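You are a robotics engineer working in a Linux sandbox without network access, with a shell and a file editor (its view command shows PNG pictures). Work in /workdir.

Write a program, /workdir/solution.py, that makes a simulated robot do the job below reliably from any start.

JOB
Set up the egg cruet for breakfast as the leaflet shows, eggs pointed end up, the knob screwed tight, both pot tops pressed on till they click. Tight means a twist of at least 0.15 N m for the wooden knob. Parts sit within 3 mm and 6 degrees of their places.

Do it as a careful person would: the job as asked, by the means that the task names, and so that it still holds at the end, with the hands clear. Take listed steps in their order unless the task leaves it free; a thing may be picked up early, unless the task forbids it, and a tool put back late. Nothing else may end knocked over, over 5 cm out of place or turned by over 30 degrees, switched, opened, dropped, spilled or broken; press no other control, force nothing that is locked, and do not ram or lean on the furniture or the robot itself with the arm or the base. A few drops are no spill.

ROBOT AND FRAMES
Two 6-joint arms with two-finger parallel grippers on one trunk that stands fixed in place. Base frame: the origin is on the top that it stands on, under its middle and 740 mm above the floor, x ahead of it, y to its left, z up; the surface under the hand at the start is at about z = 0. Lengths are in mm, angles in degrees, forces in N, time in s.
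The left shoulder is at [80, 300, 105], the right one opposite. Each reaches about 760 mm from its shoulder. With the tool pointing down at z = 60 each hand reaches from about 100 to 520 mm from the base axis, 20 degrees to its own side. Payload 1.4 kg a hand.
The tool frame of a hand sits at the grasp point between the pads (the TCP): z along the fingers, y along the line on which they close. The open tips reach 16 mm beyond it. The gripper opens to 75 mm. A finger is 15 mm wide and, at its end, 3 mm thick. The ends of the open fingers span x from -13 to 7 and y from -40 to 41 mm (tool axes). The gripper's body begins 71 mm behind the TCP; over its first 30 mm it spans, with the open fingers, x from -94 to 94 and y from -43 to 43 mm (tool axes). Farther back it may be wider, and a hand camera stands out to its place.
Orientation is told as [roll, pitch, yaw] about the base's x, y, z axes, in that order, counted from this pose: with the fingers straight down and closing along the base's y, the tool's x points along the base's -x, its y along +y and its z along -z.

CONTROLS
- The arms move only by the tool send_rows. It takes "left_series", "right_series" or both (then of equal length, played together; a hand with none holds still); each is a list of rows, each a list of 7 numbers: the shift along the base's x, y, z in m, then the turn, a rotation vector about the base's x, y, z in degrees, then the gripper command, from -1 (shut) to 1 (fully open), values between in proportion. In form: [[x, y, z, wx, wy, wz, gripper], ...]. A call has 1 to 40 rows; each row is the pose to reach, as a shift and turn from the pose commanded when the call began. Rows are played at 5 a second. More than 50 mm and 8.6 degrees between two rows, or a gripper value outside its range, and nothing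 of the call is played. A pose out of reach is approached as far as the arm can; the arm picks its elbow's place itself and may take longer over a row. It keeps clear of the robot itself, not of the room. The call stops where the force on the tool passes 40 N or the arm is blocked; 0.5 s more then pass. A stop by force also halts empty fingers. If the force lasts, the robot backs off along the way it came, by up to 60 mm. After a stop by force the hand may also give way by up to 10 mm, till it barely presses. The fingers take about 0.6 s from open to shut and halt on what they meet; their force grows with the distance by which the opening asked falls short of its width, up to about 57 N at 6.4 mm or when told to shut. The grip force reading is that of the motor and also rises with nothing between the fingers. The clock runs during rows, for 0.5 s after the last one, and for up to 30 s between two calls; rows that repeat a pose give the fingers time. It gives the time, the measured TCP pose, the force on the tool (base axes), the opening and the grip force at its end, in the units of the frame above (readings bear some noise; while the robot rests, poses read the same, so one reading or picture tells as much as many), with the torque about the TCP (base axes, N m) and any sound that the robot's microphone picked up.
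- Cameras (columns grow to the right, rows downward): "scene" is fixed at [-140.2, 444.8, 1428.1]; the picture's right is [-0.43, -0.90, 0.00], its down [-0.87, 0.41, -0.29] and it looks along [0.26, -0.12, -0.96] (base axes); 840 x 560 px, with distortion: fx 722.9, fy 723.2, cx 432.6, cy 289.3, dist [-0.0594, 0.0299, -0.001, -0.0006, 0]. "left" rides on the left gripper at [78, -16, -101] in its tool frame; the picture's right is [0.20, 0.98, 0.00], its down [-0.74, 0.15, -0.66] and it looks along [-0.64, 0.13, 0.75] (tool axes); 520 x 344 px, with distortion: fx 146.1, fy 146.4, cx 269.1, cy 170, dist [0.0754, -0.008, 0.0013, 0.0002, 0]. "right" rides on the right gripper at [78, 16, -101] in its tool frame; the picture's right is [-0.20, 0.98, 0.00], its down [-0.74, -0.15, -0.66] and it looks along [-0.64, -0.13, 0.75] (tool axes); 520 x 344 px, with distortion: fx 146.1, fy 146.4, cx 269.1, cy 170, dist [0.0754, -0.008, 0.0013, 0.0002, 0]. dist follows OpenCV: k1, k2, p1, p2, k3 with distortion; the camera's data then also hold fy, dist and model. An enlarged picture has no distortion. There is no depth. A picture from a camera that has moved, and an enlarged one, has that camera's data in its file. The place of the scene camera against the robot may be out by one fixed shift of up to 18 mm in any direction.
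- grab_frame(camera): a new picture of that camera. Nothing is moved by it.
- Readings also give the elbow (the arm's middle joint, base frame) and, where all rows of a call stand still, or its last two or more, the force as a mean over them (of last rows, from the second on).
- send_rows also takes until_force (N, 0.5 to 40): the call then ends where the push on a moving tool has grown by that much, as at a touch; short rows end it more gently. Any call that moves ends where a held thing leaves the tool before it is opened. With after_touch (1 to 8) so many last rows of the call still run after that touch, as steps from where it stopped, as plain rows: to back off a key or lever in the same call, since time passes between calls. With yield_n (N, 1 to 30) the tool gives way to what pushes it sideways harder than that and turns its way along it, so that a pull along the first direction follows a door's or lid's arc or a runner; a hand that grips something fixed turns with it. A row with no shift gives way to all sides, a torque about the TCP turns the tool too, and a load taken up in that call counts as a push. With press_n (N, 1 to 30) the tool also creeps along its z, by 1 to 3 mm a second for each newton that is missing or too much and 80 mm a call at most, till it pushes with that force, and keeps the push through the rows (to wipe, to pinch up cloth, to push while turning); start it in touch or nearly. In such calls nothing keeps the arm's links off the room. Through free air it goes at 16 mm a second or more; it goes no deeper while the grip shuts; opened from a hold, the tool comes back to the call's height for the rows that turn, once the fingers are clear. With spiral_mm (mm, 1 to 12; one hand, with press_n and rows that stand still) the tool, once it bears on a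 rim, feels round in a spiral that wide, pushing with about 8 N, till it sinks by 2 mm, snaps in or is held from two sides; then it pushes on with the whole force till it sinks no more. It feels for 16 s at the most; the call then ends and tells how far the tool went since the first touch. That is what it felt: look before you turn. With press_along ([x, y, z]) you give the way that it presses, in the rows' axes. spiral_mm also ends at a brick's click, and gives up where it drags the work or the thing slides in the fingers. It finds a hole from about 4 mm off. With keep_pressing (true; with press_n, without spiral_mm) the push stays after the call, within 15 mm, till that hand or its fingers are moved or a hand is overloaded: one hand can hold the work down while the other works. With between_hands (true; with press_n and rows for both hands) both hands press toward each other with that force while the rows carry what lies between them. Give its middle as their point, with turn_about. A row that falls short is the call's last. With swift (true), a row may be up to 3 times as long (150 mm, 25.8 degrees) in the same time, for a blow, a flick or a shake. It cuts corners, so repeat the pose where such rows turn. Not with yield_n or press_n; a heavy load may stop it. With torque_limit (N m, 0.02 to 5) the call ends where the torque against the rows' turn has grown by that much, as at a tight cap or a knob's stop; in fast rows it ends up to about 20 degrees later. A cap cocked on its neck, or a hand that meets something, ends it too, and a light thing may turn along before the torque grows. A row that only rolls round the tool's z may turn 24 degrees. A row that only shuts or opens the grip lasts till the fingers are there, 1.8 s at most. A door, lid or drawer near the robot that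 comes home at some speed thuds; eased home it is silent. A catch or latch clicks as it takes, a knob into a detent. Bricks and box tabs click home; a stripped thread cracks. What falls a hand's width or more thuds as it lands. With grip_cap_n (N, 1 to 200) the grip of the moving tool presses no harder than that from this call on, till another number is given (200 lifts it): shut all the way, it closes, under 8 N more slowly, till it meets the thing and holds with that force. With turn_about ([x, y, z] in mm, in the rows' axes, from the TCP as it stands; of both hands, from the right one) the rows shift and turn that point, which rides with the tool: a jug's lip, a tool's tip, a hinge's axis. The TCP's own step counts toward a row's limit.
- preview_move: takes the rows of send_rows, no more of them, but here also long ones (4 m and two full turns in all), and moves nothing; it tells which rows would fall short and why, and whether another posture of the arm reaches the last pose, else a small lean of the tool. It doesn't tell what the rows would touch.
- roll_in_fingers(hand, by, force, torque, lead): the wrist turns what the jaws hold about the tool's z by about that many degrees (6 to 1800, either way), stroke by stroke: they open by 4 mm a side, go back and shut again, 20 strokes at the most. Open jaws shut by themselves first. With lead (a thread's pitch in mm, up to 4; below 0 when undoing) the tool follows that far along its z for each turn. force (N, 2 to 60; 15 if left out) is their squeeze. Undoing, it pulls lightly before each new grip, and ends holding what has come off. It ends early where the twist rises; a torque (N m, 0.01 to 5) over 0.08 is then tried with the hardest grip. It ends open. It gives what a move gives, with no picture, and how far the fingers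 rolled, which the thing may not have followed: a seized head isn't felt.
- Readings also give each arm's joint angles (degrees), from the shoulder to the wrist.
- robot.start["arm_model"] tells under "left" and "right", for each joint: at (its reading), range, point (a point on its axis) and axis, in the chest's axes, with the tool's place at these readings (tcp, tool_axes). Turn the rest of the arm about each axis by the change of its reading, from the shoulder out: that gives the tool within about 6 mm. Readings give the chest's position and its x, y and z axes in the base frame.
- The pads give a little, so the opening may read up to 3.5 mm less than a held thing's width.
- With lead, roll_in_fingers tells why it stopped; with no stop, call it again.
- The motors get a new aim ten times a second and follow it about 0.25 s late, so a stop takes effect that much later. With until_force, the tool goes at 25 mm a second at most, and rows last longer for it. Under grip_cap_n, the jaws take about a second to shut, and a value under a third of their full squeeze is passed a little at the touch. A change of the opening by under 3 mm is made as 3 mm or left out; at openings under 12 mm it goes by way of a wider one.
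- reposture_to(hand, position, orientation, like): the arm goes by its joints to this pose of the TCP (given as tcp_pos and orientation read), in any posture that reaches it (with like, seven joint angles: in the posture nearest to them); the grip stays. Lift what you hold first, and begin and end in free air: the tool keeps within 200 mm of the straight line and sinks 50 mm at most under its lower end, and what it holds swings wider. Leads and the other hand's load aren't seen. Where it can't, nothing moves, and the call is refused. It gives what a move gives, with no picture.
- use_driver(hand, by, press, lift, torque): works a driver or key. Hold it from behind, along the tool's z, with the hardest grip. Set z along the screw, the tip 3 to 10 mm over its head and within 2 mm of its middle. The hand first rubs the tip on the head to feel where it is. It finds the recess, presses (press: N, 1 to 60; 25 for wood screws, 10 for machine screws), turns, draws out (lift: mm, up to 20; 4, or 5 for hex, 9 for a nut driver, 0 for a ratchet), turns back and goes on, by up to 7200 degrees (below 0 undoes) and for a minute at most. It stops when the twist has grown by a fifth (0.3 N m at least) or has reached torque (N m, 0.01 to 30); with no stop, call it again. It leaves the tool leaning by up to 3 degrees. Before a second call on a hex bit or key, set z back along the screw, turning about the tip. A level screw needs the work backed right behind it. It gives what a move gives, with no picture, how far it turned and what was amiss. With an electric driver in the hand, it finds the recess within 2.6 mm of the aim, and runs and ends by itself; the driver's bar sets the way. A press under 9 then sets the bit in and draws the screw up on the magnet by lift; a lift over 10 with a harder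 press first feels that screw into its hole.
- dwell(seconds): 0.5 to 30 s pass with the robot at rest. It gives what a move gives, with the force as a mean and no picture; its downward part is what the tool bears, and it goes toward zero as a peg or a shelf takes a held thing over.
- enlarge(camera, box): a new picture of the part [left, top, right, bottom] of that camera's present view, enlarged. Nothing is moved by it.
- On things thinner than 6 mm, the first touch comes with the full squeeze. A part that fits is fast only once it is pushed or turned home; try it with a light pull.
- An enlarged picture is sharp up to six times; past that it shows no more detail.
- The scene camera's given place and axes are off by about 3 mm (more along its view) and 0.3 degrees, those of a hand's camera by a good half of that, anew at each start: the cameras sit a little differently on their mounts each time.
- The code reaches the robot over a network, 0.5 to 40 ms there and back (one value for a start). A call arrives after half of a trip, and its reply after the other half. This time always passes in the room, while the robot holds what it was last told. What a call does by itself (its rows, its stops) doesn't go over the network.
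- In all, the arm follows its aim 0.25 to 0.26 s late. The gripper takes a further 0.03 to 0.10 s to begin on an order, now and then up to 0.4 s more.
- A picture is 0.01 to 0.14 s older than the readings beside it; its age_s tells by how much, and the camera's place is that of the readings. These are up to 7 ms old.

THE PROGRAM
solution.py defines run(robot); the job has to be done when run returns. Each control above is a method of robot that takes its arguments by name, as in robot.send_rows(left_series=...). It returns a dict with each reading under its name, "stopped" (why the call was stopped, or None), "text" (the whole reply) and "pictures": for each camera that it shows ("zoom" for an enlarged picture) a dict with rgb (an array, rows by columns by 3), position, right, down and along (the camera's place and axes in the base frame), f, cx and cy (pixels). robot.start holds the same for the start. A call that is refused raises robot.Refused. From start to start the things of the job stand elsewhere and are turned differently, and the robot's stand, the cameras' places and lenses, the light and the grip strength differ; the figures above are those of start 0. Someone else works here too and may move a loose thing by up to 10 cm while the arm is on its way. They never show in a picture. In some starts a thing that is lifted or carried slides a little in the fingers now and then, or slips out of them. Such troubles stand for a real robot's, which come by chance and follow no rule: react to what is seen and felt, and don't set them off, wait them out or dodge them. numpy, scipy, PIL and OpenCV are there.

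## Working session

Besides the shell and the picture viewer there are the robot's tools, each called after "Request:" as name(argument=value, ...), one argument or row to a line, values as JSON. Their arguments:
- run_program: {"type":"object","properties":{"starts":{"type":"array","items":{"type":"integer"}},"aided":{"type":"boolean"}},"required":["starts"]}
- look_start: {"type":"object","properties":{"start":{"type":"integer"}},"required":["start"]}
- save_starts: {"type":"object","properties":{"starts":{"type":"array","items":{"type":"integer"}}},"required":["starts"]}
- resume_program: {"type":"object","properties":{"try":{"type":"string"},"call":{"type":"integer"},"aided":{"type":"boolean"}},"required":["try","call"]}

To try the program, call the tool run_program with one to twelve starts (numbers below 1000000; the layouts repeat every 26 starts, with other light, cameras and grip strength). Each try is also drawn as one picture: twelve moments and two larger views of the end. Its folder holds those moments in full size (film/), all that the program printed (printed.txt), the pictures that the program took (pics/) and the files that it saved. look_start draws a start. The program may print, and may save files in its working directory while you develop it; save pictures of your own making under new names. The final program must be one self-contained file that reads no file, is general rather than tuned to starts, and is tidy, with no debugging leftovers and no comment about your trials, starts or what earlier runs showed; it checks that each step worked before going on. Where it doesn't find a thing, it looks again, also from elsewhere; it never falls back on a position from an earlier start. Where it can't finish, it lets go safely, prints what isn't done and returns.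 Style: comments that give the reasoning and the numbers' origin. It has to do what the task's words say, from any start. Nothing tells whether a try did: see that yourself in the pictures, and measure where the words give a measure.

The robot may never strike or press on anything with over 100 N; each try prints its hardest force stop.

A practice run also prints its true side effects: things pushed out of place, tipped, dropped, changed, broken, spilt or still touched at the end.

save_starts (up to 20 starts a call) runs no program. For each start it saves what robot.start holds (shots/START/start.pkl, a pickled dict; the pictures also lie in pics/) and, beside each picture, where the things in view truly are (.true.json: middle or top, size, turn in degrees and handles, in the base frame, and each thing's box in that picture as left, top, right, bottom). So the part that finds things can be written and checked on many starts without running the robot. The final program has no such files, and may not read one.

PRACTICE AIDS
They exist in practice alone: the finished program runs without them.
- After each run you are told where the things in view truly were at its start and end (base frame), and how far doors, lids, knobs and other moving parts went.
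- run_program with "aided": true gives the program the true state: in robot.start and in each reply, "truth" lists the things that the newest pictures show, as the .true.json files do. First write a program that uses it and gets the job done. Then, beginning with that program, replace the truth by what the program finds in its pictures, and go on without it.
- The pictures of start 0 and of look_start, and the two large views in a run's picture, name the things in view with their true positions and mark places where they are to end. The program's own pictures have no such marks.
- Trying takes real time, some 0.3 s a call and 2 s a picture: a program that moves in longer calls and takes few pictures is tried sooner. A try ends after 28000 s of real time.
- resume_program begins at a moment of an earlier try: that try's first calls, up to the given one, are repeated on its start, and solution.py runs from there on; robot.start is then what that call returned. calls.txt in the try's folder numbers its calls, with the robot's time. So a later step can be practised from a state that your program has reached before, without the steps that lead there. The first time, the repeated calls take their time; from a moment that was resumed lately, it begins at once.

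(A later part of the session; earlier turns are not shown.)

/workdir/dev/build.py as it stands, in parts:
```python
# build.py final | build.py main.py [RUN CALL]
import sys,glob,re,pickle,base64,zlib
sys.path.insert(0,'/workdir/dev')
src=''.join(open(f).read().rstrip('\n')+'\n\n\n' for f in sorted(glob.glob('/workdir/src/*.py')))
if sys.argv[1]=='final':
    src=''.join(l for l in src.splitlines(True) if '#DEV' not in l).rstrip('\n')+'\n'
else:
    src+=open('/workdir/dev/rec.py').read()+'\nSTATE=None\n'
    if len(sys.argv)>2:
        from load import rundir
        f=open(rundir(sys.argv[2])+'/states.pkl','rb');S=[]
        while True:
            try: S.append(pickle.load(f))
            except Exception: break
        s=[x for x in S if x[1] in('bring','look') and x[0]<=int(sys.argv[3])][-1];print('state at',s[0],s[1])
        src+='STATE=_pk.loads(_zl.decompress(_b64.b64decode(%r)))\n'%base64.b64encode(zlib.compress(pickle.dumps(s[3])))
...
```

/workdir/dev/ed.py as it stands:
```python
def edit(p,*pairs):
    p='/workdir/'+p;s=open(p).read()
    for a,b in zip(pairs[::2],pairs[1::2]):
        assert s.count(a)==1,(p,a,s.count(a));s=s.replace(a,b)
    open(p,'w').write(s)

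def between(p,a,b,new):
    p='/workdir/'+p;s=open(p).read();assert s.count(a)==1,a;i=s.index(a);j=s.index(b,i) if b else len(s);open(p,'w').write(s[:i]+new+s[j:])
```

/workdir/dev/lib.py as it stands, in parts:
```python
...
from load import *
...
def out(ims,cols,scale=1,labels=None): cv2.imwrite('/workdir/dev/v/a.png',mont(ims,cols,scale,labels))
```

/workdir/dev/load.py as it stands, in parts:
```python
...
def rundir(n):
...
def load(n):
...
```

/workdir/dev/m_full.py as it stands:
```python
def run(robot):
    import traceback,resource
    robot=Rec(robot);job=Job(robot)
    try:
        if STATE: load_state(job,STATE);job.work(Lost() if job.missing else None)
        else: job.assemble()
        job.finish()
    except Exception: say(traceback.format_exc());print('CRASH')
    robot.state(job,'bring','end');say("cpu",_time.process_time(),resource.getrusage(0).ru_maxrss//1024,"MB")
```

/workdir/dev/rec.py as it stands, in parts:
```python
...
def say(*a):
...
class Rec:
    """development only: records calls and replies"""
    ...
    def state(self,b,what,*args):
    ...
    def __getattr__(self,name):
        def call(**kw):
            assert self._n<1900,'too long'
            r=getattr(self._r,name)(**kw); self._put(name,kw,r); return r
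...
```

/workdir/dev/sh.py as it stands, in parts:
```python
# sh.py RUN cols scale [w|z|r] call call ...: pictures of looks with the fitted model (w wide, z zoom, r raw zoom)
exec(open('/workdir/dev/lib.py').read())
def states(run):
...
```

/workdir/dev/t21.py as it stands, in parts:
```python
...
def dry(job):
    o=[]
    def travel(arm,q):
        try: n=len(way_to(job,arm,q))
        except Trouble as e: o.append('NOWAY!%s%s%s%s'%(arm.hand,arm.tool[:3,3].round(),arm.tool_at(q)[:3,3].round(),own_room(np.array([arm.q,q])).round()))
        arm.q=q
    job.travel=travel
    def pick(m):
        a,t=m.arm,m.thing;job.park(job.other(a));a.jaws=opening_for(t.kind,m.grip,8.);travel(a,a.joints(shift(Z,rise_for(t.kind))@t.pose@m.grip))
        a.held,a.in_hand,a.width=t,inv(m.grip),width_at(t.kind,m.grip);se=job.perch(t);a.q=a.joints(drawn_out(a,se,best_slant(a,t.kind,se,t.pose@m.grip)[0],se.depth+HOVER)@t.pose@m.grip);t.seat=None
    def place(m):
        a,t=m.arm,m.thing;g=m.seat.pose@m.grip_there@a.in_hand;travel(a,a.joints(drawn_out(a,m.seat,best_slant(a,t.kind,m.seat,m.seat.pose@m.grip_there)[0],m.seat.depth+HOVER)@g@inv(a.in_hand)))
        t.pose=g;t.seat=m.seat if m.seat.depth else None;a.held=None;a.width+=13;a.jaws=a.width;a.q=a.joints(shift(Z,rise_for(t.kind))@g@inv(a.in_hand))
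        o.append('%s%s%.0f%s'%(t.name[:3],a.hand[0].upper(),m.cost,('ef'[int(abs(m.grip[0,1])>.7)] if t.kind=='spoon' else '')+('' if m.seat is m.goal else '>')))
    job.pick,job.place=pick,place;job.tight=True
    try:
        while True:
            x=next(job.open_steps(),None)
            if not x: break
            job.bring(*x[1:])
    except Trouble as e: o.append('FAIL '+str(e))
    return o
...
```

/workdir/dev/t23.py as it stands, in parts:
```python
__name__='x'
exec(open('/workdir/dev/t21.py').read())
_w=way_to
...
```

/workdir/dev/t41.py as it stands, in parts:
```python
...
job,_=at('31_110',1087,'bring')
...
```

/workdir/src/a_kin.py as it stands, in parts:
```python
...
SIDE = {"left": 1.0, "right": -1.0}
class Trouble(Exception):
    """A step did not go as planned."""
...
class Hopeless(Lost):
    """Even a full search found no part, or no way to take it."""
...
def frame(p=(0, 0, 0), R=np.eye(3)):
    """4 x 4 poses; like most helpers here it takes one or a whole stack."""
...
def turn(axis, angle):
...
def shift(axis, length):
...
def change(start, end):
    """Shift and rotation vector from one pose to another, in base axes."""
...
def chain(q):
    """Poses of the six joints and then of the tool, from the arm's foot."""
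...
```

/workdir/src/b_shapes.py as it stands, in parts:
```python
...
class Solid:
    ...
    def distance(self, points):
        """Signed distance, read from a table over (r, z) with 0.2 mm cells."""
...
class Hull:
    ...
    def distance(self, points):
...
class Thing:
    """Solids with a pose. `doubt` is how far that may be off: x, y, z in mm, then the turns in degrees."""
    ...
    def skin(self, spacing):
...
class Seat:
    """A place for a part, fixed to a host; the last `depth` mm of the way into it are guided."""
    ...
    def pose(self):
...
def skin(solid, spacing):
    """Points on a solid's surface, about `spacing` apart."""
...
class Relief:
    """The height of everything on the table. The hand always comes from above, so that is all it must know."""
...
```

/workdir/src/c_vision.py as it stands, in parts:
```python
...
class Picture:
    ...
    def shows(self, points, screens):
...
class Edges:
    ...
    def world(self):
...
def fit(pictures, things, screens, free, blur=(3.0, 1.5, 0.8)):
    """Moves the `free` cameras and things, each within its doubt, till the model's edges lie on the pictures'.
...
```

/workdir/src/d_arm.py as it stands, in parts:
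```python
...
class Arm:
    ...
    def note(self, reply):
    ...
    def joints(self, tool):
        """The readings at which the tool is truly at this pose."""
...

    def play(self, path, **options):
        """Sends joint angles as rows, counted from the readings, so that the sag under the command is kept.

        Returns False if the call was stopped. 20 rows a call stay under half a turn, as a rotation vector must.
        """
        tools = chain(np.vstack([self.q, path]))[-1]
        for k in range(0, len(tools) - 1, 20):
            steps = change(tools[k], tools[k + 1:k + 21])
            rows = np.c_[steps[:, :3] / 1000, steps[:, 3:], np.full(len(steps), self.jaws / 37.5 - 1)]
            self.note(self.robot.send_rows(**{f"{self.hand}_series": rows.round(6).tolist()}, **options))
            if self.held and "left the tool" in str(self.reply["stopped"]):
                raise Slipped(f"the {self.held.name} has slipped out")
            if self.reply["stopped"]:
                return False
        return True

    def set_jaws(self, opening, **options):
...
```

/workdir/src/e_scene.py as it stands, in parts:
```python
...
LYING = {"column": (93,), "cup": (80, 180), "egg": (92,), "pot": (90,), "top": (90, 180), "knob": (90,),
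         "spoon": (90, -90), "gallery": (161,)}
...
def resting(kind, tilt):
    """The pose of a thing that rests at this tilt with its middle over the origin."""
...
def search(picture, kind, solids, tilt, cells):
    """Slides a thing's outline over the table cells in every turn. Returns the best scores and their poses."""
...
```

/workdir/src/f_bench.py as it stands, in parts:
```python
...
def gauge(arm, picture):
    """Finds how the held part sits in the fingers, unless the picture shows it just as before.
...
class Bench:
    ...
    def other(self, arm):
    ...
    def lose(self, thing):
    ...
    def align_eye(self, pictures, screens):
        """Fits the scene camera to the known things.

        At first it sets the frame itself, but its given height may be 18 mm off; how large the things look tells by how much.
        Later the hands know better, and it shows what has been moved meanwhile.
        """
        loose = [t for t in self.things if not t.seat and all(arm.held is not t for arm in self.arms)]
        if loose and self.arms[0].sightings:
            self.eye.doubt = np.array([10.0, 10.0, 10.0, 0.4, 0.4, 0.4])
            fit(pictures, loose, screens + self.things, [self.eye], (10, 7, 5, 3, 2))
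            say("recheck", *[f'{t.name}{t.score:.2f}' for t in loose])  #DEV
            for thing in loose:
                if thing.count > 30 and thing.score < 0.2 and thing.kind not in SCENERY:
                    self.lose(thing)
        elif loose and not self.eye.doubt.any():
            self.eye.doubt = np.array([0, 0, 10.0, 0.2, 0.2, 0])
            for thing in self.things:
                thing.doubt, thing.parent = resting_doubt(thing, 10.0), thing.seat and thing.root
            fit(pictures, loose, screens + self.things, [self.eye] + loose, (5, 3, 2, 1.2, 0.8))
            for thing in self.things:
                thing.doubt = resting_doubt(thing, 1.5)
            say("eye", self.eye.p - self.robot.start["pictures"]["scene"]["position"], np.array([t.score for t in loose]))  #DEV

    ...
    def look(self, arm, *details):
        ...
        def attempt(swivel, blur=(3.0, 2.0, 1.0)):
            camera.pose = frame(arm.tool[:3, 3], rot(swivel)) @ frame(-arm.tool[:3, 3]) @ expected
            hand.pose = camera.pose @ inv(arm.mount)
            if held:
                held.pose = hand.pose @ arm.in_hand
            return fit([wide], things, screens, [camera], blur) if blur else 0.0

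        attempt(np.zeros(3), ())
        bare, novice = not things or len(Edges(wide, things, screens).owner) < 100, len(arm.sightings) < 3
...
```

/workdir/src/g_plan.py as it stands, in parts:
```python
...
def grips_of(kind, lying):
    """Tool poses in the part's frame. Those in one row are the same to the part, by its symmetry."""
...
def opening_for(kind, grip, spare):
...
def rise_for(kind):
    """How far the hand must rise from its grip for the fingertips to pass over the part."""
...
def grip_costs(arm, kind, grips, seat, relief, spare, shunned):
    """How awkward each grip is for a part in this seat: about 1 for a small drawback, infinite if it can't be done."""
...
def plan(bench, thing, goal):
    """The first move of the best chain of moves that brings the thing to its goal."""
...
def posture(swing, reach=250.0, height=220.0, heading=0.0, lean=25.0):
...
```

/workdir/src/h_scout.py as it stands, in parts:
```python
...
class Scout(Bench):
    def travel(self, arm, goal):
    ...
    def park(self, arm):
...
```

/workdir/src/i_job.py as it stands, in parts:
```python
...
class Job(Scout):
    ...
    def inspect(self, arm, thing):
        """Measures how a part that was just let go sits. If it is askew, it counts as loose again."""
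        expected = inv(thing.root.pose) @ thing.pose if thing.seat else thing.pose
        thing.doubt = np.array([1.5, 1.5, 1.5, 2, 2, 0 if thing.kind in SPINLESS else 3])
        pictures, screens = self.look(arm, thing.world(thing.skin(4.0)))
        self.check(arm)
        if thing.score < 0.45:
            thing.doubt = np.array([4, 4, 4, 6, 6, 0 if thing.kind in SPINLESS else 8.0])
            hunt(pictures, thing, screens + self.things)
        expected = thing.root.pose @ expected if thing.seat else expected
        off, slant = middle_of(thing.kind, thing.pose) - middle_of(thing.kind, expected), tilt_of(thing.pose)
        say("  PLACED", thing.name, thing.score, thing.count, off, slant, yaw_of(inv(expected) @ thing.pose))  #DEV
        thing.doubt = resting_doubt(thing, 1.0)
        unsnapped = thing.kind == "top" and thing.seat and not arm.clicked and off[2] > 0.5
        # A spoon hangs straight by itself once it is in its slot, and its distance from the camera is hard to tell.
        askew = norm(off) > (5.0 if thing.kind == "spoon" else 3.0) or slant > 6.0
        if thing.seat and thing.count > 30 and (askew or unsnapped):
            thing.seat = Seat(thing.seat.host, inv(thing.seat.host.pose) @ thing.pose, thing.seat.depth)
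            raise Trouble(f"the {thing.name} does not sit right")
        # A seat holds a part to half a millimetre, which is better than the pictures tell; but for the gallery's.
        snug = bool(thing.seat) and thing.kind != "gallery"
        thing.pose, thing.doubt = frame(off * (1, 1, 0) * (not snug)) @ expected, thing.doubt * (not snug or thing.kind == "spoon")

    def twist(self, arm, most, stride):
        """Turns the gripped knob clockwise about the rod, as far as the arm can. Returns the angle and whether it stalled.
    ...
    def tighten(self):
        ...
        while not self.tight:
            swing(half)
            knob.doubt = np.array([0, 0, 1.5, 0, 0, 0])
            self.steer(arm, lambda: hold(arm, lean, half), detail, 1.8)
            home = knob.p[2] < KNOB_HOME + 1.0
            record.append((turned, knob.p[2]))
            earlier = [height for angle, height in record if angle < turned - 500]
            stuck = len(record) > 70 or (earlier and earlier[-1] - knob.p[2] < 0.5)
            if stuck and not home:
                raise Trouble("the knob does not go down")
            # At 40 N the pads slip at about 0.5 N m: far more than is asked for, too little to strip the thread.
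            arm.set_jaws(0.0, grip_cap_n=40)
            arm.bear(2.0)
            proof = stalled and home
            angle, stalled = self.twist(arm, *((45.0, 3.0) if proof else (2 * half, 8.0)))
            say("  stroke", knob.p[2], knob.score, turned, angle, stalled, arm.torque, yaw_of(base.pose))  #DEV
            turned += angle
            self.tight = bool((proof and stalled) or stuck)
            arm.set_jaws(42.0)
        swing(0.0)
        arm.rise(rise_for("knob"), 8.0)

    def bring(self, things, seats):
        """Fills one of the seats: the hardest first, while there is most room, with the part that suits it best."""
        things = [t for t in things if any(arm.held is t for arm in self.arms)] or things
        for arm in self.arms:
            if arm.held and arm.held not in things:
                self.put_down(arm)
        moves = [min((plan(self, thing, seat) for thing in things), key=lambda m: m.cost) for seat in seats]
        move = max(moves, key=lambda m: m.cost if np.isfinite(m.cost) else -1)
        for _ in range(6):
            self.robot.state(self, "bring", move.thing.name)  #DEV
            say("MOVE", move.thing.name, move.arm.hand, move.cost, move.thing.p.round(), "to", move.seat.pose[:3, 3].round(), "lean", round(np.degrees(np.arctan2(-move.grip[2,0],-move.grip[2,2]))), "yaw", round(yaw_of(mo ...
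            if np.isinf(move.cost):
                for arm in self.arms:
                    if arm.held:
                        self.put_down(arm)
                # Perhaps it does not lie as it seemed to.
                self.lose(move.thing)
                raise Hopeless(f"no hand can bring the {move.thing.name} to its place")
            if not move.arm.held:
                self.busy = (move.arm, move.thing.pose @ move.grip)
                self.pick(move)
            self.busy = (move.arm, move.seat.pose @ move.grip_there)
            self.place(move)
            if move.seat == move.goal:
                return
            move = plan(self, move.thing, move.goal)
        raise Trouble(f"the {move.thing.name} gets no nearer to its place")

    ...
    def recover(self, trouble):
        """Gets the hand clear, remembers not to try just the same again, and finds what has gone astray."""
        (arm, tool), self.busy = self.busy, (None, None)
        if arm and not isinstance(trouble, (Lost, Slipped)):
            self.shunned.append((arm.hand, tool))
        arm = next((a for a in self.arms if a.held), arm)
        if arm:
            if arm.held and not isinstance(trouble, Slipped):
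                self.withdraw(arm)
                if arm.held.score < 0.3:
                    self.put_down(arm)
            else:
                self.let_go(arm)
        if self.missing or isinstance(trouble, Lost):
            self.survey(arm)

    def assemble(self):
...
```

View /workdir/dev/v/a.png

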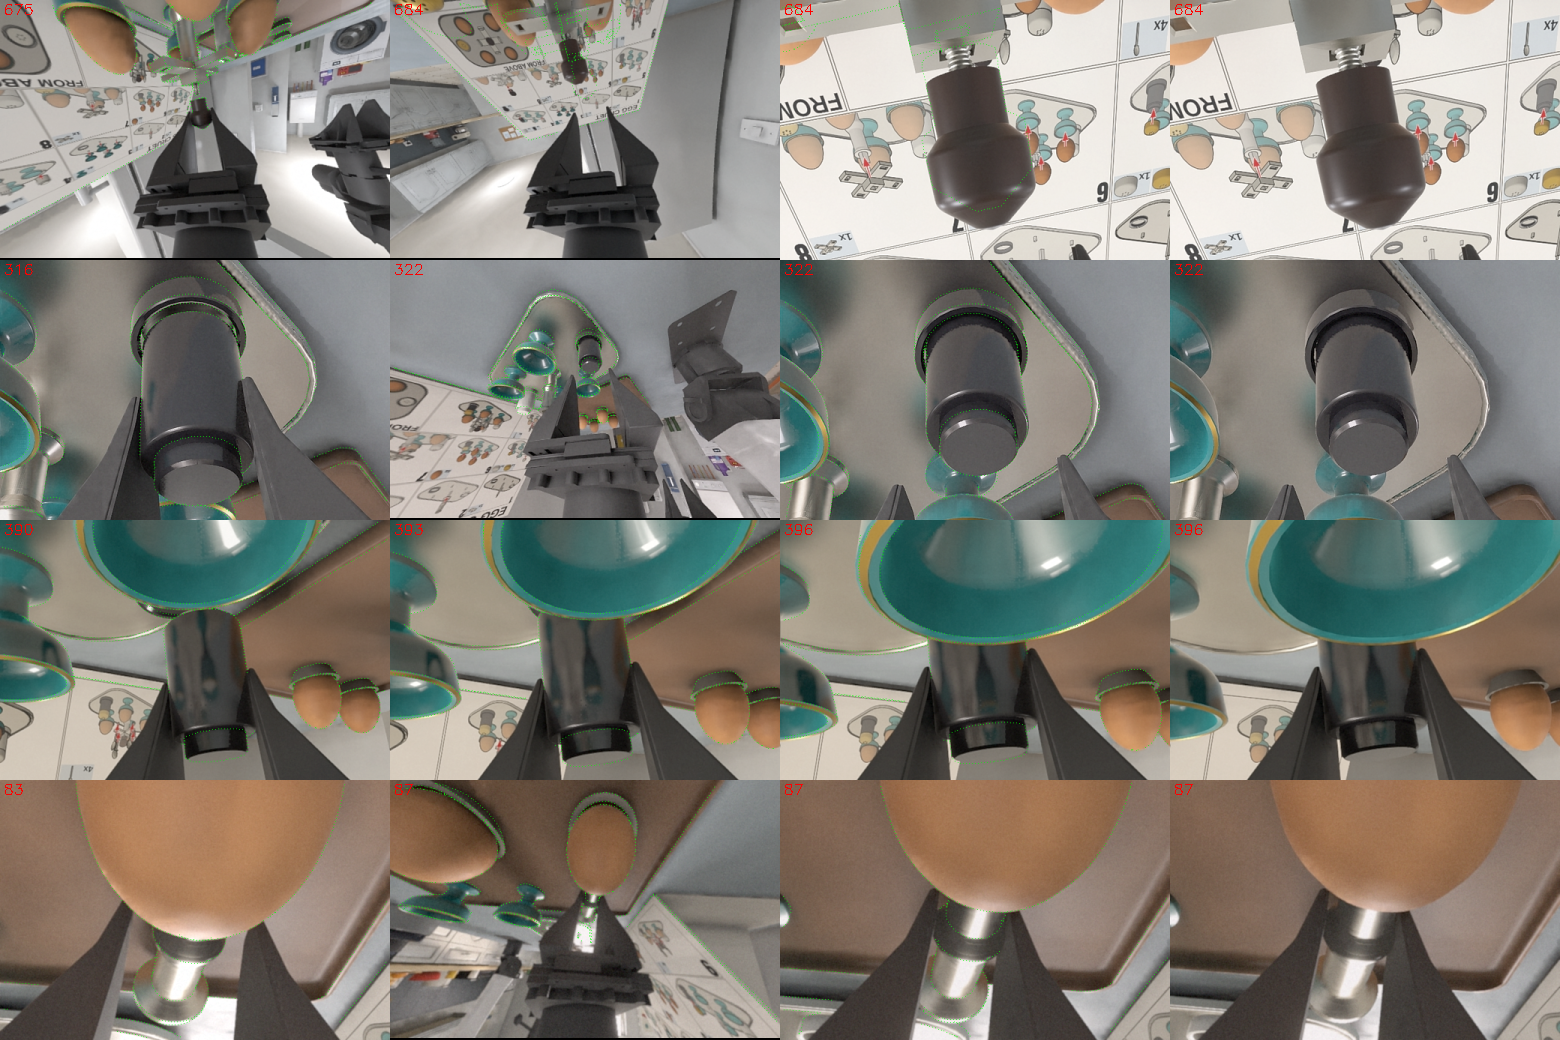

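```bash
cd /workdir && sed -n 100,226p src/c_vision.py; sed -n 95,149p src/b_shapes.py
```

```text
        self.seen = seen  #DEV
        self.owner, self.local, self.pixels = owner[seen], local[seen], picture.project(world[seen])
        self.along = unit(picture.project(world[seen] + 0.2 * along[seen]) - self.pixels)
        self.across = self.along[:, ::-1] * [1, -1]

    def world(self):
        R, p = np.array([t.R for t in self.things]), np.array([t.p for t in self.things])
        return np.einsum("nij,nj->ni", R[self.owner], self.local) + p[self.owner]

    def matches(self, pixels, slop):
        """How well each edge point would fit at other pixels, of which there may be many sets."""
        maps = self.picture.edge_maps(slop)
        way = np.round(np.degrees(np.arctan2(self.across[:, 1], self.across[:, 0])) / 22.5).astype(int) % 8
        column, row = (np.clip(pixels[..., k] + 1.5, 0, int(self.picture.size[k]) + 1).astype(np.int32) for k in (0, 1))
        return maps.take((way.astype(np.int32) * maps.shape[1] + row) * maps.shape[2] + column) / np.float32(100)

    def support(self, pixels, slop):
        return self.matches(pixels, slop).mean(-1)

    def weakest_support(self):
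        """The support of the edges that run in the worst direction. A table's edge bears out only one direction."""
        weighted = self.across * self.matches(self.pixels, 2)[:, None]
        return linalg.eigvalsh(weighted.T @ self.across, self.across.T @ self.across + np.eye(2))[0]

    def measure(self, reach):
        """For each point the clearest picture edges within `reach` pixels that run the same way."""
        steps = np.arange(-reach - 1.5, reach + 1.6, 0.5)
        line = self.pixels[:, None] + steps[:, None] * self.across[:, None]
        strips = [self.picture.sample(line + k * self.along[:, None]) for k in (-1.5, 0.0, 1.5)]
        mean = sum(strips) / 3
        slope = norm(mean[:, 2:] - mean[:, :-2], axis=2)
        skew = norm(strips[2] - strips[0], axis=2)[:, 1:-1] / 3
        before, here, after = slope[:, :-2], slope[:, 1:-1], slope[:, 2:]
        clear = here ** 2 / (here ** 2 + 3.0 ** 2) * np.exp(-(skew[:, 1:-1] / (0.45 * here + 0.5)) ** 2)
        clear *= (here >= before) & (here > after)
        place = steps[2:-2] + 0.25 * (after - before) / np.maximum(2 * here - before - after, 1e-6)
        best = np.argsort(-clear, axis=1)[:, :5]
        self.clear, self.place = np.take_along_axis(clear, best, 1), np.take_along_axis(place, best, 1)
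        self.place[self.clear == 0] = 0.0


def spread_of(body):
    return np.diag(body.doubt) if body.doubt.ndim == 1 else body.doubt


def fit(pictures, things, screens, free, blur=(3.0, 1.5, 0.8)):
    """Moves the `free` cameras and things, each within its doubt, till the model's edges lie on the pictures'.

    `blur` is how many pixels off an edge may lie, round by round. Returns the share of edges that were found.
    """
    spread = linalg.block_diag(*[spread_of(body) for body in free])
    spread = spread[:, spread.any(0)]
    state = np.zeros(spread.shape[1])
    for width in blur:
        sets = [e for e in (Edges(p, things, screens) for p in pictures) if len(e.owner)]
        for edges in sets:
            edges.measure(np.ceil(2.5 * width + 1))
        for _ in range(5):
            H, g = np.eye(len(state)), -state
            found, count = np.zeros(len(things)), np.zeros(len(things))
            for edges in sets:
                picture, points = edges.picture, edges.world()
                pixels = picture.project(points)
                pull = np.stack([((picture.project(points + 0.1 * d) - pixels) * edges.across).sum(1) * 10 for d in np.eye(3)], 1)
                miss = edges.place - ((pixels - edges.pixels) * edges.across).sum(1)[:, None]
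                # The shapes are known to about 0.12 mm, which counts where a pixel is smaller than that.
                variance = width ** 2 + (0.12 * norm(pull, axis=1)) ** 2
                match = edges.clear * np.exp(-0.5 * miss ** 2 / variance[:, None])
                weight = match.sum(1) / (match.sum(1) + 0.25)
                miss = (match ** 2 * miss).sum(1) / np.maximum((match ** 2).sum(1), 1e-12)
                J = np.zeros((len(points), 6 * len(free)))
                for k, body in enumerate(free):
                    sign = np.array([body in (t, t.parent) for t in things])[edges.owner] - float(body is picture.camera)
                    rows = sign != 0
                    if rows.any():
                        J[rows, 6 * k:6 * k + 6] = sign[rows, None] * np.c_[pull[rows], np.radians(np.cross(points[rows] - body.p, pull[rows]))]
                J = J @ spread
                number = np.bincount(edges.owner, minlength=len(things))
                found += np.bincount(edges.owner, match.max(1), len(things))
                count += number
                # Neighbouring points err together, so a long outline doesn't count in proportion.
                weight /= variance * np.sqrt(1 + number[edges.owner] / 40)
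                H, g = H + J.T @ (J * weight[:, None]), g + J.T @ (weight * miss)
            step = np.linalg.solve(H, g)
            state = state + step
            for body, by in zip(free, (spread @ step).reshape(-1, 6)):
                if by.any():
                    move = moved(body.pose, by) @ inv(body.pose)
                    for rider in [body] + [t for t in dict.fromkeys([*things, *screens]) if t.parent is body]:
                        rider.pose = move @ rider.pose
    covariance = spread @ np.linalg.solve(H, spread.T)
    for k, body in enumerate(free):
        body.covariance = covariance[6 * k:6 * k + 6, 6 * k:6 * k + 6]
    for thing, hits, number in zip(things, found, count):
        thing.score, thing.count = hits / max(number, 1), number
    return found.sum() / max(count.sum(), 1)


def swivel_search(picture, things, screens, pivot, span):
    """The likeliest turns of the camera about `pivot`, up to `span` degrees about each axis."""
    edges = Edges(picture, things, screens, spacing=5.0)
    arm = edges.world() - pivot
    flow = np.array([picture.project(pivot + arm @ rot(d)) - edges.pixels for d in np.eye(3)])
    turns = grid(*[np.arange(-span, span + 0.1, 1.0)] * 3)
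    score = edges.support(edges.pixels + np.tensordot(turns, flow, 1), 3)
    best = []
    for _ in range(4):
        best.append(turns[np.argmax(score)])
        score[norm(turns - best[-1], axis=1) < 2.5] = -9
    return best


SCATTER = np.random.default_rng(0).normal(size=(5000, 6)) * np.linspace(0.3, 1.6, 5000)[:, None]


def hunt(pictures, thing, screens):
    """For a thing that is farther off than `fit` can pull it: tries poses all over its doubt and keeps the best."""
    def attempt(pose):
        thing.pose = pose
        return fit(pictures, [thing], screens, [thing]) + 0.04 * (pose is start)

    start, edges = thing.pose, Edges(pictures[-1], [thing], screens, spacing=7.0)
    tries = [start]
    if len(edges.owner) > 5:
        poses = moved(start, SCATTER @ spread_of(thing).T)
        tries += list(poses[np.argsort(-edges.support(pictures[-1].project(carry(poses, edges.local)), 3))[:4]])
    attempt(max(tries, key=attempt))

class Thing:
    """Solids with a pose. `doubt` is how far that may be off: x, y, z in mm, then the turns in degrees."""

    def __init__(self, kind, pose=np.eye(4), doubt=(0.0,) * 6, solids=None, margin=-0.3, name=None):
        self.kind, self.name, self.pose = kind, name or kind, pose
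        self.doubt, self.margin = np.array(doubt, float), margin
        self.solids = solids or SHAPES.get(kind)
        self.parent = self.seat = None
        self.score, self.count, self.colour, self.known = 0.0, 0, np.zeros(3), True

    @property
    def p(self):
        return self.pose[:3, 3]

    @property
    def R(self):
        return self.pose[:3, :3]

    @property
    def root(self):
        """The lowest thing of the stack that this one sits in."""
        return self.seat.host.root if self.seat else self

    def local(self, points):
        return (points - self.p) @ self.R

    def world(self, points):
        return np.asarray(points, float) @ self.R.T + self.p

    def hides(self, points, eye):
        points, eye = self.local(points), self.local(eye)
        return np.any([blocked(s, points, eye, self.margin) for s in self.solids], axis=0)

    def distance(self, points):
        points = self.local(points)
        return np.min([s.distance(points) for s in self.solids], axis=0)

    def skin(self, spacing):
        return np.concatenate([skin(s, spacing) for s in self.solids])


class Seat:
    """A place for a part, fixed to a host; the last `depth` mm of the way into it are guided."""

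    def __init__(self, host, local, depth=0.0):
        self.host, self.local, self.depth = host, local, depth

    def __eq__(self, other):
        return other is not None and self.host is other.host and np.allclose(self.local, other.local)

    @property
    def pose(self):
        return self.host.pose @ self.local
```

```bash
cd /workdir && export OMP_NUM_THREADS=1 && python - <<'E'
exec(open('dev/ed.py').read())
edit('src/f_bench.py',
'''        if held:
            gauge(arm, pictures[-1])
''','''        if held:
            held.count = 0
            if wide.shows(held.world(held.skin(4.0)), things).mean() > 0.8:
                gauge(arm, pictures[-1])
''')
edit('src/i_job.py',
'''        unsnapped = thing.kind == "top" and thing.seat and not arm.clicked and off[2] > 0.5
        # A spoon hangs straight by itself once it is in its slot, and its distance from the camera is hard to tell.
        askew = norm(off) > (5.0 if thing.kind == "spoon" else 3.0) or slant > 6.0
        if thing.seat and thing.count > 30 and (askew or unsnapped):
''','''        # A spoon hangs straight by itself once it is in its slot, and its distance from the camera is hard to tell.
        askew = norm(off) > (5.0 if thing.kind == "spoon" else 3.0) or slant > 6.0
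        # From above, a lean looks much like a shift; so the pictures must also fit a well seated part less.
        double = Thing(thing.kind, expected, (0.6, 0.6, 0.4, 0, 0, 0))
        askew = askew and fit(pictures, [double], [s for s in screens + self.things if s is not thing], [double]) < thing.score - 0.05
        say("  double", double.score)  #DEV
        # What has clicked on or is on its thread can't be lifted off again without the whole cruet.
        fast = thing.kind == "knob" or thing.kind == "top" and arm.clicked
        if thing.seat and thing.count > 30 and not fast and (askew or thing.kind == "top" and off[2] > 0.5):
''',
'''            if stuck and not home:
                raise Trouble("the knob does not go down")
            # At 40 N the pads slip at about 0.5 N m: far more than is asked for, too little to strip the thread.
            arm.set_jaws(0.0, grip_cap_n=40)
''','''            # At 40 N the pads slip at about 0.5 N m: far more than is asked for, too little to strip the thread.
            arm.set_jaws(0.0, grip_cap_n=40)
            if arm.width < 18 or stuck and not home:
                self.lose(knob)
                raise Hopeless("the knob does not go down its thread")
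''',
'if arm.held.score < 0.3:','if arm.held.count > 30 and arm.held.score < 0.3:')
E
cat > dev/m_prev.py <<'E'
def run(robot):
    robot=Rec(robot);job=Job(robot);job.work=lambda t:job.recover(t);job.assemble();rng=np.random.default_rng(int(abs(sum(robot.start['pictures']['scene']['position']))*100));o=[]
    relief=Relief([job.stand])
    for arm in job.arms:
        job.park(job.other(arm));job.travel(arm,posture(0.,250,200))
        for k in range(500):
            kind=rng.choice(['top','cup','knob','pot','column']);tilt=LYING[kind][0]*(rng.random()<.3)
            p=np.array([rng.uniform(-20,260),SIDE[arm.hand]*rng.uniform(-150,650),0]) if k%4 else np.array([rng.uniform(260,560),SIDE[arm.hand]*rng.uniform(-350,720),0])
            if job.stand.distance((p+Z)[None])[0]<22: continue
            seat=Seat(job.table,frame(p)@turn(Z,rng.uniform(0,360))@resting(kind,tilt));g=grips_of(kind,tilt>0)
            c=grip_costs(arm,kind,g,seat,relief,8.,[]);n=c+rng.random(c.shape)*1.5
            if not np.isfinite(c.min()): o.append((arm.hand,kind,tilt,p,np.inf,None,None,None,''));continue
            i=np.unravel_index(n.argmin(),c.shape);tool=seat.pose@g[i];q=arm.joints(shift(Z,(rise_for(kind),0))@tool);w=opening_for(kind,g[i],8.)
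            T=chain(np.vstack([arm.q,(arm.q+q[0])/2,q]))[-1];s=change(T[0],T[1:])
            t=robot._r.preview_move(**{arm.hand+'_series':np.c_[s[:,:3]/1000,s[:,3:],np.full(3,w/37.5-1)].tolist()})['text']
            o.append((arm.hand,kind,tilt,p,c[i],q[1],w,tool,t))
    _pk.dump(o,open('pre.pkl','wb'));print(len(o),sum('short' in x[-1] for x in o),set(x[-1][:200] for x in o if 'short by' not in x[-1]))
E
python dev/build.py m_prev.py
```

```text
2112 lines
```

Request:
run_program(
  starts=[201,3],
  aided=true,
)

```text
start 201: the program ran to its end; ended at 181 s after 918 calls; force stops 0; side effects: none; picture: runs/033_start201/film.png
truly, at the start (base frame, mm): cruet base middle [322.0, 122.0, 63.0], turned -88.0 degrees; column middle [430.0, 322.0, 45.0], turned -90.0 degrees; teal egg cup middle [105.0, 520.0, 23.0], turned -63.0 degrees; boiled egg middle [335.0, 492.0, 32.0], turned -90.0 degrees; teal egg cup middle [257.0, 427.0, 27.0], turned 76.0 degrees; boiled egg middle [335.0, 407.0, 32.0], turned -90.0 degrees; teal egg cup middle [240.0, 322.0, 27.0], turned -90.0 degrees; boiled egg middle [430.0, 492.0, 32.0], turned -90.0 degrees; teal egg cup middle [335.0, 322.0, 27.0], turned -90.0 degrees; boiled egg middle [430.0, 407.0, 32.0], turned -90.0 degrees; salt pot middle [350.0, -198.0, 31.0], turned -90.0 degrees; pepper pot middle [350.0, -264.0, 31.0], turned -90.0 degrees; spoon gallery middle [335.0, -105.0, 13.0], turned -78.0 degrees; egg spoon middle [440.0, -98.0, 61.0], turned -90.0 degrees; egg spoon middle [440.0, -148.0, 61.0], turned -90.0 degrees; egg spoon middle [440.0, -198.0, 61.0], turned -90.0 degrees
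truly, at the end (base frame, mm): cruet base middle [322.0, 122.0, 63.0], turned -88.0 degrees; column middle [430.0, 322.0, 45.0], turned -90.0 degrees; teal egg cup middle [105.0, 520.0, 23.0], turned -63.0 degrees; boiled egg middle [335.0, 492.0, 32.0], turned -90.0 degrees; teal egg cup middle [257.0, 427.0, 27.0], turned 76.0 degrees; boiled egg middle [335.0, 407.0, 32.0], turned -90.0 degrees; teal egg cup middle [240.0, 322.0, 27.0], turned -90.0 degrees; boiled egg middle [430.0, 492.0, 32.0], turned -90.0 degrees; teal egg cup middle [335.0, 322.0, 27.0], turned -90.0 degrees; boiled egg middle [430.0, 407.0, 32.0], turned -90.0 degrees; salt pot middle [350.0, -198.0, 31.0], turned -90.0 degrees; pepper pot middle [350.0, -264.0, 31.0], turned -90.0 degrees; spoon gallery middle [335.0, -105.0, 13.0], turned -78.0 degrees; egg spoon middle [440.0, -98.0, 61.0], turned -90.0 degrees; egg spoon middle [440.0, -148.0, 61.0], turned -90.0 degrees; egg spoon middle [440.0, -198.0, 61.0], turned -90.0 degrees
862 53 {'', 'every row is in reach'}

start 3: the program ran to its end; ended at 110 s after 868 calls; force stops 0; side effects: none; picture: runs/033_start3/film.png
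truly, at the start (base frame, mm): cruet base middle [340.0, -87.0, 63.0], turned -91.0 degrees; column middle [430.0, 122.0, 45.0], turned -90.0 degrees; teal egg cup middle [226.0, 314.0, 27.0], turned 175.0 degrees; boiled egg middle [335.0, 292.0, 32.0], turned -90.0 degrees; teal egg cup middle [113.0, 147.0, 23.0], turned -65.0 degrees; boiled egg middle [335.0, 207.0, 32.0], turned -90.0 degrees; teal egg cup middle [240.0, 122.0, 27.0], turned -90.0 degrees; boiled egg middle [430.0, 292.0, 32.0], turned -90.0 degrees; teal egg cup middle [335.0, 122.0, 27.0], turned -90.0 degrees; boiled egg middle [430.0, 207.0, 32.0], turned -90.0 degrees; salt pot middle [350.0, -398.0, 31.0], turned -90.0 degrees; pepper pot middle [350.0, -464.0, 31.0], turned -90.0 degrees; spoon gallery middle [335.0, -305.0, 13.0], turned -78.0 degrees; egg spoon middle [440.0, -298.0, 61.0], turned -90.0 degrees; egg spoon middle [440.0, -348.0, 61.0], turned -90.0 degrees; egg spoon middle [440.0, -398.0, 61.0], turned -90.0 degrees
truly, at the end (base frame, mm): cruet base middle [340.0, -87.0, 63.0], turned -91.0 degrees; column middle [430.0, 122.0, 45.0], turned -90.0 degrees; teal egg cup middle [226.0, 314.0, 27.0], turned 175.0 degrees; boiled egg middle [335.0, 292.0, 32.0], turned -90.0 degrees; teal egg cup middle [113.0, 147.0, 23.0], turned -65.0 degrees; boiled egg middle [335.0, 207.0, 32.0], turned -90.0 degrees; teal egg cup middle [240.0, 122.0, 27.0], turned -90.0 degrees; boiled egg middle [430.0, 292.0, 32.0], turned -90.0 degrees; teal egg cup middle [335.0, 122.0, 27.0], turned -90.0 degrees; boiled egg middle [430.0, 207.0, 32.0], turned -90.0 degrees; salt pot middle [350.0, -398.0, 31.0], turned -90.0 degrees; pepper pot middle [350.0, -464.0, 31.0], turned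 -90.0 degrees; spoon gallery middle [335.0, -305.0, 13.0], turned -78.0 degrees; egg spoon middle [440.0, -298.0, 61.0], turned -90.0 degrees; egg spoon middle [440.0, -348.0, 61.0], turned -90.0 degrees; egg spoon middle [440.0, -398.0, 61.0], turned -90.0 degrees
863 50 {'', 'every row is in reach'}
```

```bash
cd /workdir && export OMP_NUM_THREADS=1 && cat > dev/t42.py <<'E'
exec(open('/workdir/dev/lib.py').read())
ims=[];why=collections.Counter()
for run in ('33_201','33_3'):
  o=pickle.load(open(rundir(run)+'/pre.pkl','rb'))
  im=np.full((640,1500,3),255,np.uint8)
  for x,y,r in((0,0,55),(60,300,50),(60,-300,50)): cv2.circle(im,(750-y,580-x),r,(0,0,0))
  for h,k,tilt,p,c,q,w,tool,t in o:
    m=re.search(r'row 3: ([^;]*); short by ([\d.]+)',t);col=(200,200,200) if np.isinf(c) else (0,0,255) if 'short' in t else (0,170,0)
    u=(int(750-p[1]),int(580-p[0]));cv2.drawMarker(im,u,col,0 if h=='left' else 1,7)
    if 'short' in t: why[re.sub(r'[\d.]+ (mm|deg)','',t)[:95].split('short:')[1]]+=1;cv2.putText(im,'%.0f'%c,u,0,.4,col)
  ims.append(im)
out(ims,1,.85);print(why)
E
python dev/t42.py
```

```text
Counter({" row 2, 3 (row 2: the arm would meet the robot's body; short by  an": 25, " row 2, 3 (row 2: the arm would meet the robot's body; short by  and": 23, " row 3 (row 3: the arm would meet the robot's body; short by  and re": 23, " row 3 (row 3: the arm would meet the robot's body; short by  and r": 22, ' row 2, 3 (row 2: joint 6 at its end (1 is at the shoulder); short b': 5, ' row 2, 3 (row 2: joint 6 at its end (1 is at the shoulder); short ': 2, ' row 2, 3 (row 2: joint 4 at its end (1 is at the shoulder); short ': 1, ' row 2, 3 (row 2: joint 4, 6 at its end (1 is at the shoulder); shor': 1, ' row 2, 3 (row 2: the arm would meet the other arm; short by  and r':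 1})
```

View /workdir/dev/v/a.png

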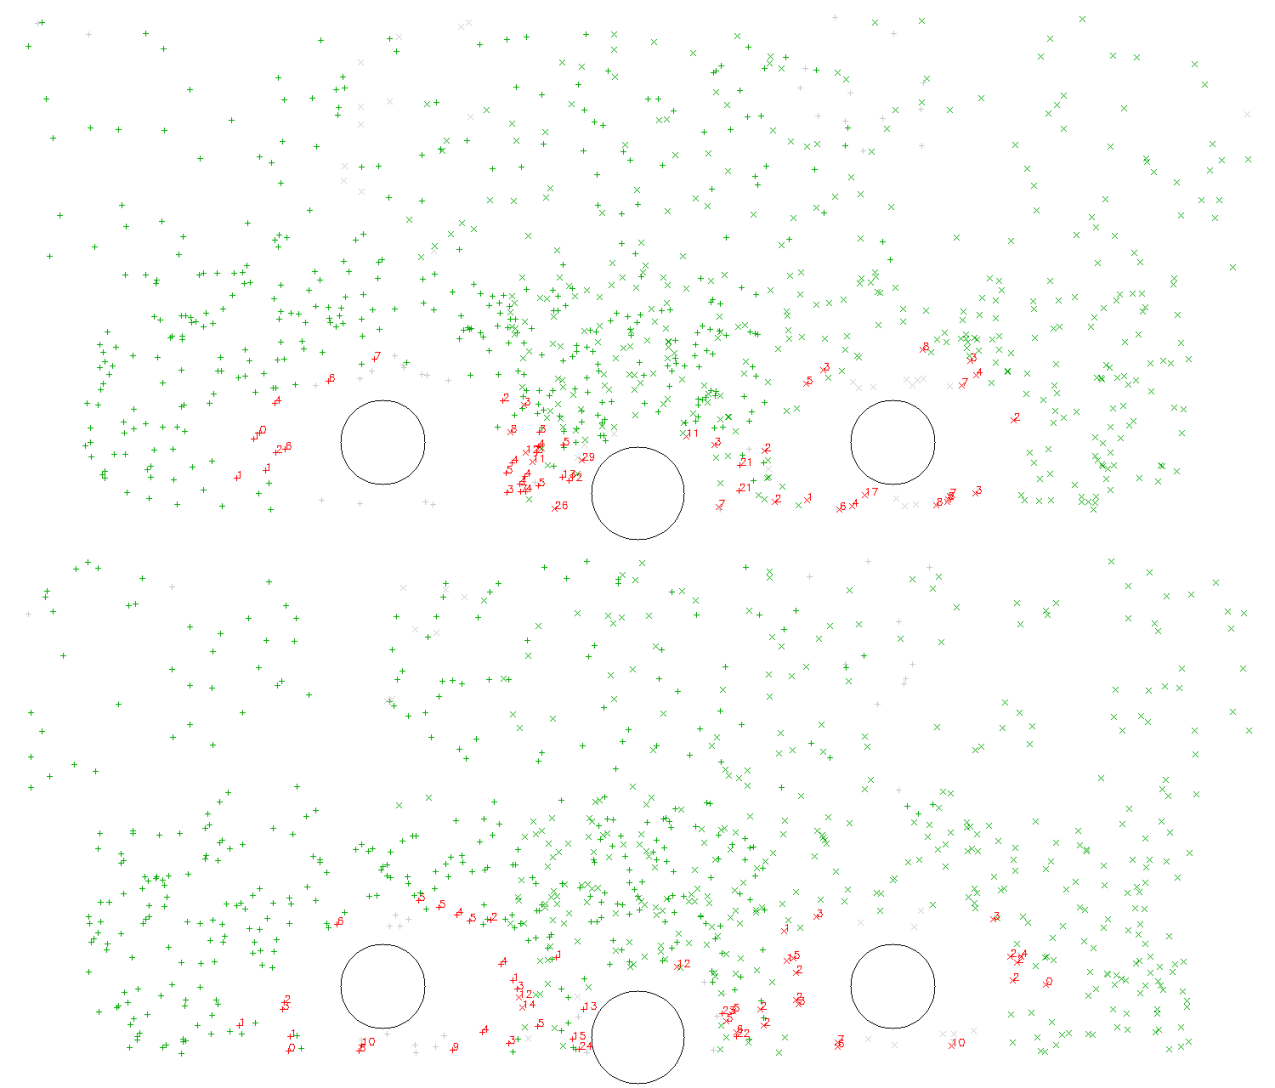

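```bash
cd /workdir && export OMP_NUM_THREADS=1 && python - <<'E'
import pickle
o=pickle.load(open('runs/009_start16/pre.pkl','rb'))
for x in o[:40:8]: print(len(x[4]),x[5][:260])
o=pickle.load(open('runs/033_start3/pre.pkl','rb'))
import re
print(sorted(float(re.search(r'short by ([\d.]+)',x[-1])[1]) for x in o if 'short' in x[-1]))
print([x[-1] for x in o if 'joint 6' in x[-1]][:1])
E
```

```text
32 left hand would fall short: row 31, 32 (row 31: the arm would meet the robot's body; short by 7.0 mm and 0.0 degrees; no clear posture reaches the last pose from here; it does with the tool turned by [-8.0, 11.0, 7.0] degrees about the base axes)
40 left hand would fall short: row 27, 28, 29, 30, 31, 32, 33, 34, 35, 36, 37, 38, 39, 40 (row 27: the arm would meet the robot's body; short by 8.0 mm and 0.0 degrees; no clear posture reaches the last pose from here; it does with the tool turned by [21.0, 21.0,
32 every row is in reach
28 every row is in reach
33 left hand would fall short: row 27, 28, 29, 30, 31, 32, 33 (row 27: the arm would meet the robot's body; short by 4.0 mm and 0.0 degrees; no clear posture reaches the last pose from here; it does with the tool turned by [-13.0, 27.0, 0.0] degrees about the bas
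[4.0, 4.0, 4.0, 5.0, 6.0, 6.0, 7.0, 10.0, 12.0, 12.0, 12.0, 12.0, 13.0, 14.0, 18.0, 19.0, 19.0, 20.0, 21.0, 21.0, 22.0, 23.0, 24.0, 24.0, 25.0, 27.0, 28.0, 29.0, 31.0, 32.0, 39.0, 39.0, 42.0, 45.0, 52.0, 54.0, 54.0, 63.0, 65.0, 83.0, 95.0, 100.0, 100.0, 103.0, 104.0, 107.0, 108.0, 116.0, 118.0, 128.0]
['left hand would fall short: row 2, 3 (row 2: joint 6 at its end (1 is at the shoulder); short by 103.0 mm and 127.0 degrees; another posture of the arm reaches the last pose)']
```

```bash
cd /workdir && export OMP_NUM_THREADS=1 && python - <<'E'
exec(open('dev/ed.py').read())
edit('src/d_arm.py',
'''    def play(self, path, **options):
''','''    def series(self, tools, jaws):
        """The rows that lead from the first of these poses through the others."""
        steps = change(tools[0], tools[1:])
        rows = np.c_[steps[:, :3] / 1000, steps[:, 3:], np.full(len(steps), jaws / 37.5 - 1)]
        return {f"{self.hand}_series": rows.round(6).tolist()}

    def barred(self, tool, jaws):
        """Asks the robot whether its own body would keep the hand from this pose.

        It doesn't tell of less than 4 mm, so it is asked about a hand that is that much lower and wider.
        """
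        above, there = self.joints(shift(Z, (40.0, -5.0)) @ tool)
        tools = chain(np.vstack([np.linspace(self.q, above, 6), there]))[-1]
        rows, _, reason = self.robot.preview_move(**self.series(tools, min(jaws + 10, 75)))["text"].partition(" (")
        return rows.endswith("6") and "robot's body" in reason

    def play(self, path, **options):
''',
'''            steps = change(tools[k], tools[k + 1:k + 21])
            rows = np.c_[steps[:, :3] / 1000, steps[:, 3:], np.full(len(steps), self.jaws / 37.5 - 1)]
            self.note(self.robot.send_rows(**{f"{self.hand}_series": rows.round(6).tolist()}, **options))
''','''            self.note(self.robot.send_rows(**self.series(tools[k:k + 21], self.jaws), **options))
''')
edit('src/i_job.py',
'''    def bring(self, things, seats):
''','''    def vetted(self, move):
        """Near its feet and mast the robot keeps more room than `own_room` knows of; grips that it would refuse are struck out."""
        for _ in range(12):
            arm, jaws = move.arm, opening_for(move.thing.kind, move.grip, 8.0)
            tools = [move.seat.pose @ move.grip_there] + [move.thing.pose @ move.grip] * (not arm.held)
            barred = [(arm.hand, tool) for tool in tools if np.isfinite(move.cost) and arm.barred(tool, jaws)]
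            if not barred:
                break
            say("BARRED", arm.hand, move.cost, barred[0][1][:3, 3])  #DEV
            self.shunned += barred
            move = plan(self, move.thing, move.goal)
        return move

    def bring(self, things, seats):
''',
'''        for _ in range(6):
            self.robot.state(self, "bring", move.thing.name)  #DEV
''','''        for _ in range(6):
            move = self.vetted(move)
            self.robot.state(self, "bring", move.thing.name)  #DEV
''')
edit('dev/rec.py','self._n<1900','self._n<2600')
edit('dev/t21.py','job.travel=travel','job.travel=travel;job.vetted=lambda m:m')
E
timeout 500 python dev/t21.py 0 19 && python dev/t41.py | grep "^right 8[4-7]" && python dev/build.py m_full.py
```

```text
0 50s colL0 cupL0 cupL0 cupL0 cupL0 salL0 pepR0 silL1 golL1 eggL4 eggL4 eggL4 eggL4 galL1 knoL0 spoR20e> spoL9e spoL15e> spoL6e spoR3e spoL3e
19 51s colL0 cupL0 cupL0 cupL0 cupL0 salL2 pepR0 silL3 golR1 eggL4 eggL4 eggL4 eggL4 galL2 knoR4 spoR17e> spoL7e spoL5e spoR4e spoR2e
right 84 [2.08] [-0.26 -0.09 -0.96] -0.1 23.0 [np.float64(0.8), np.float64(0.8)]
right 85 [1.38] [-0.  -0.1 -1. ] -0.1 31.0 [np.float64(0.7), np.float64(0.7)]
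right 86 [1.74] [ 0.26 -0.1  -0.96] -0.1 34.0 [np.float64(0.5), np.float64(0.5)]
right 87 [5.49] [ 0.5  -0.1  -0.86] -0.1 23.0 [np.float64(0.2), np.float64(0.2)]
2132 lines
```

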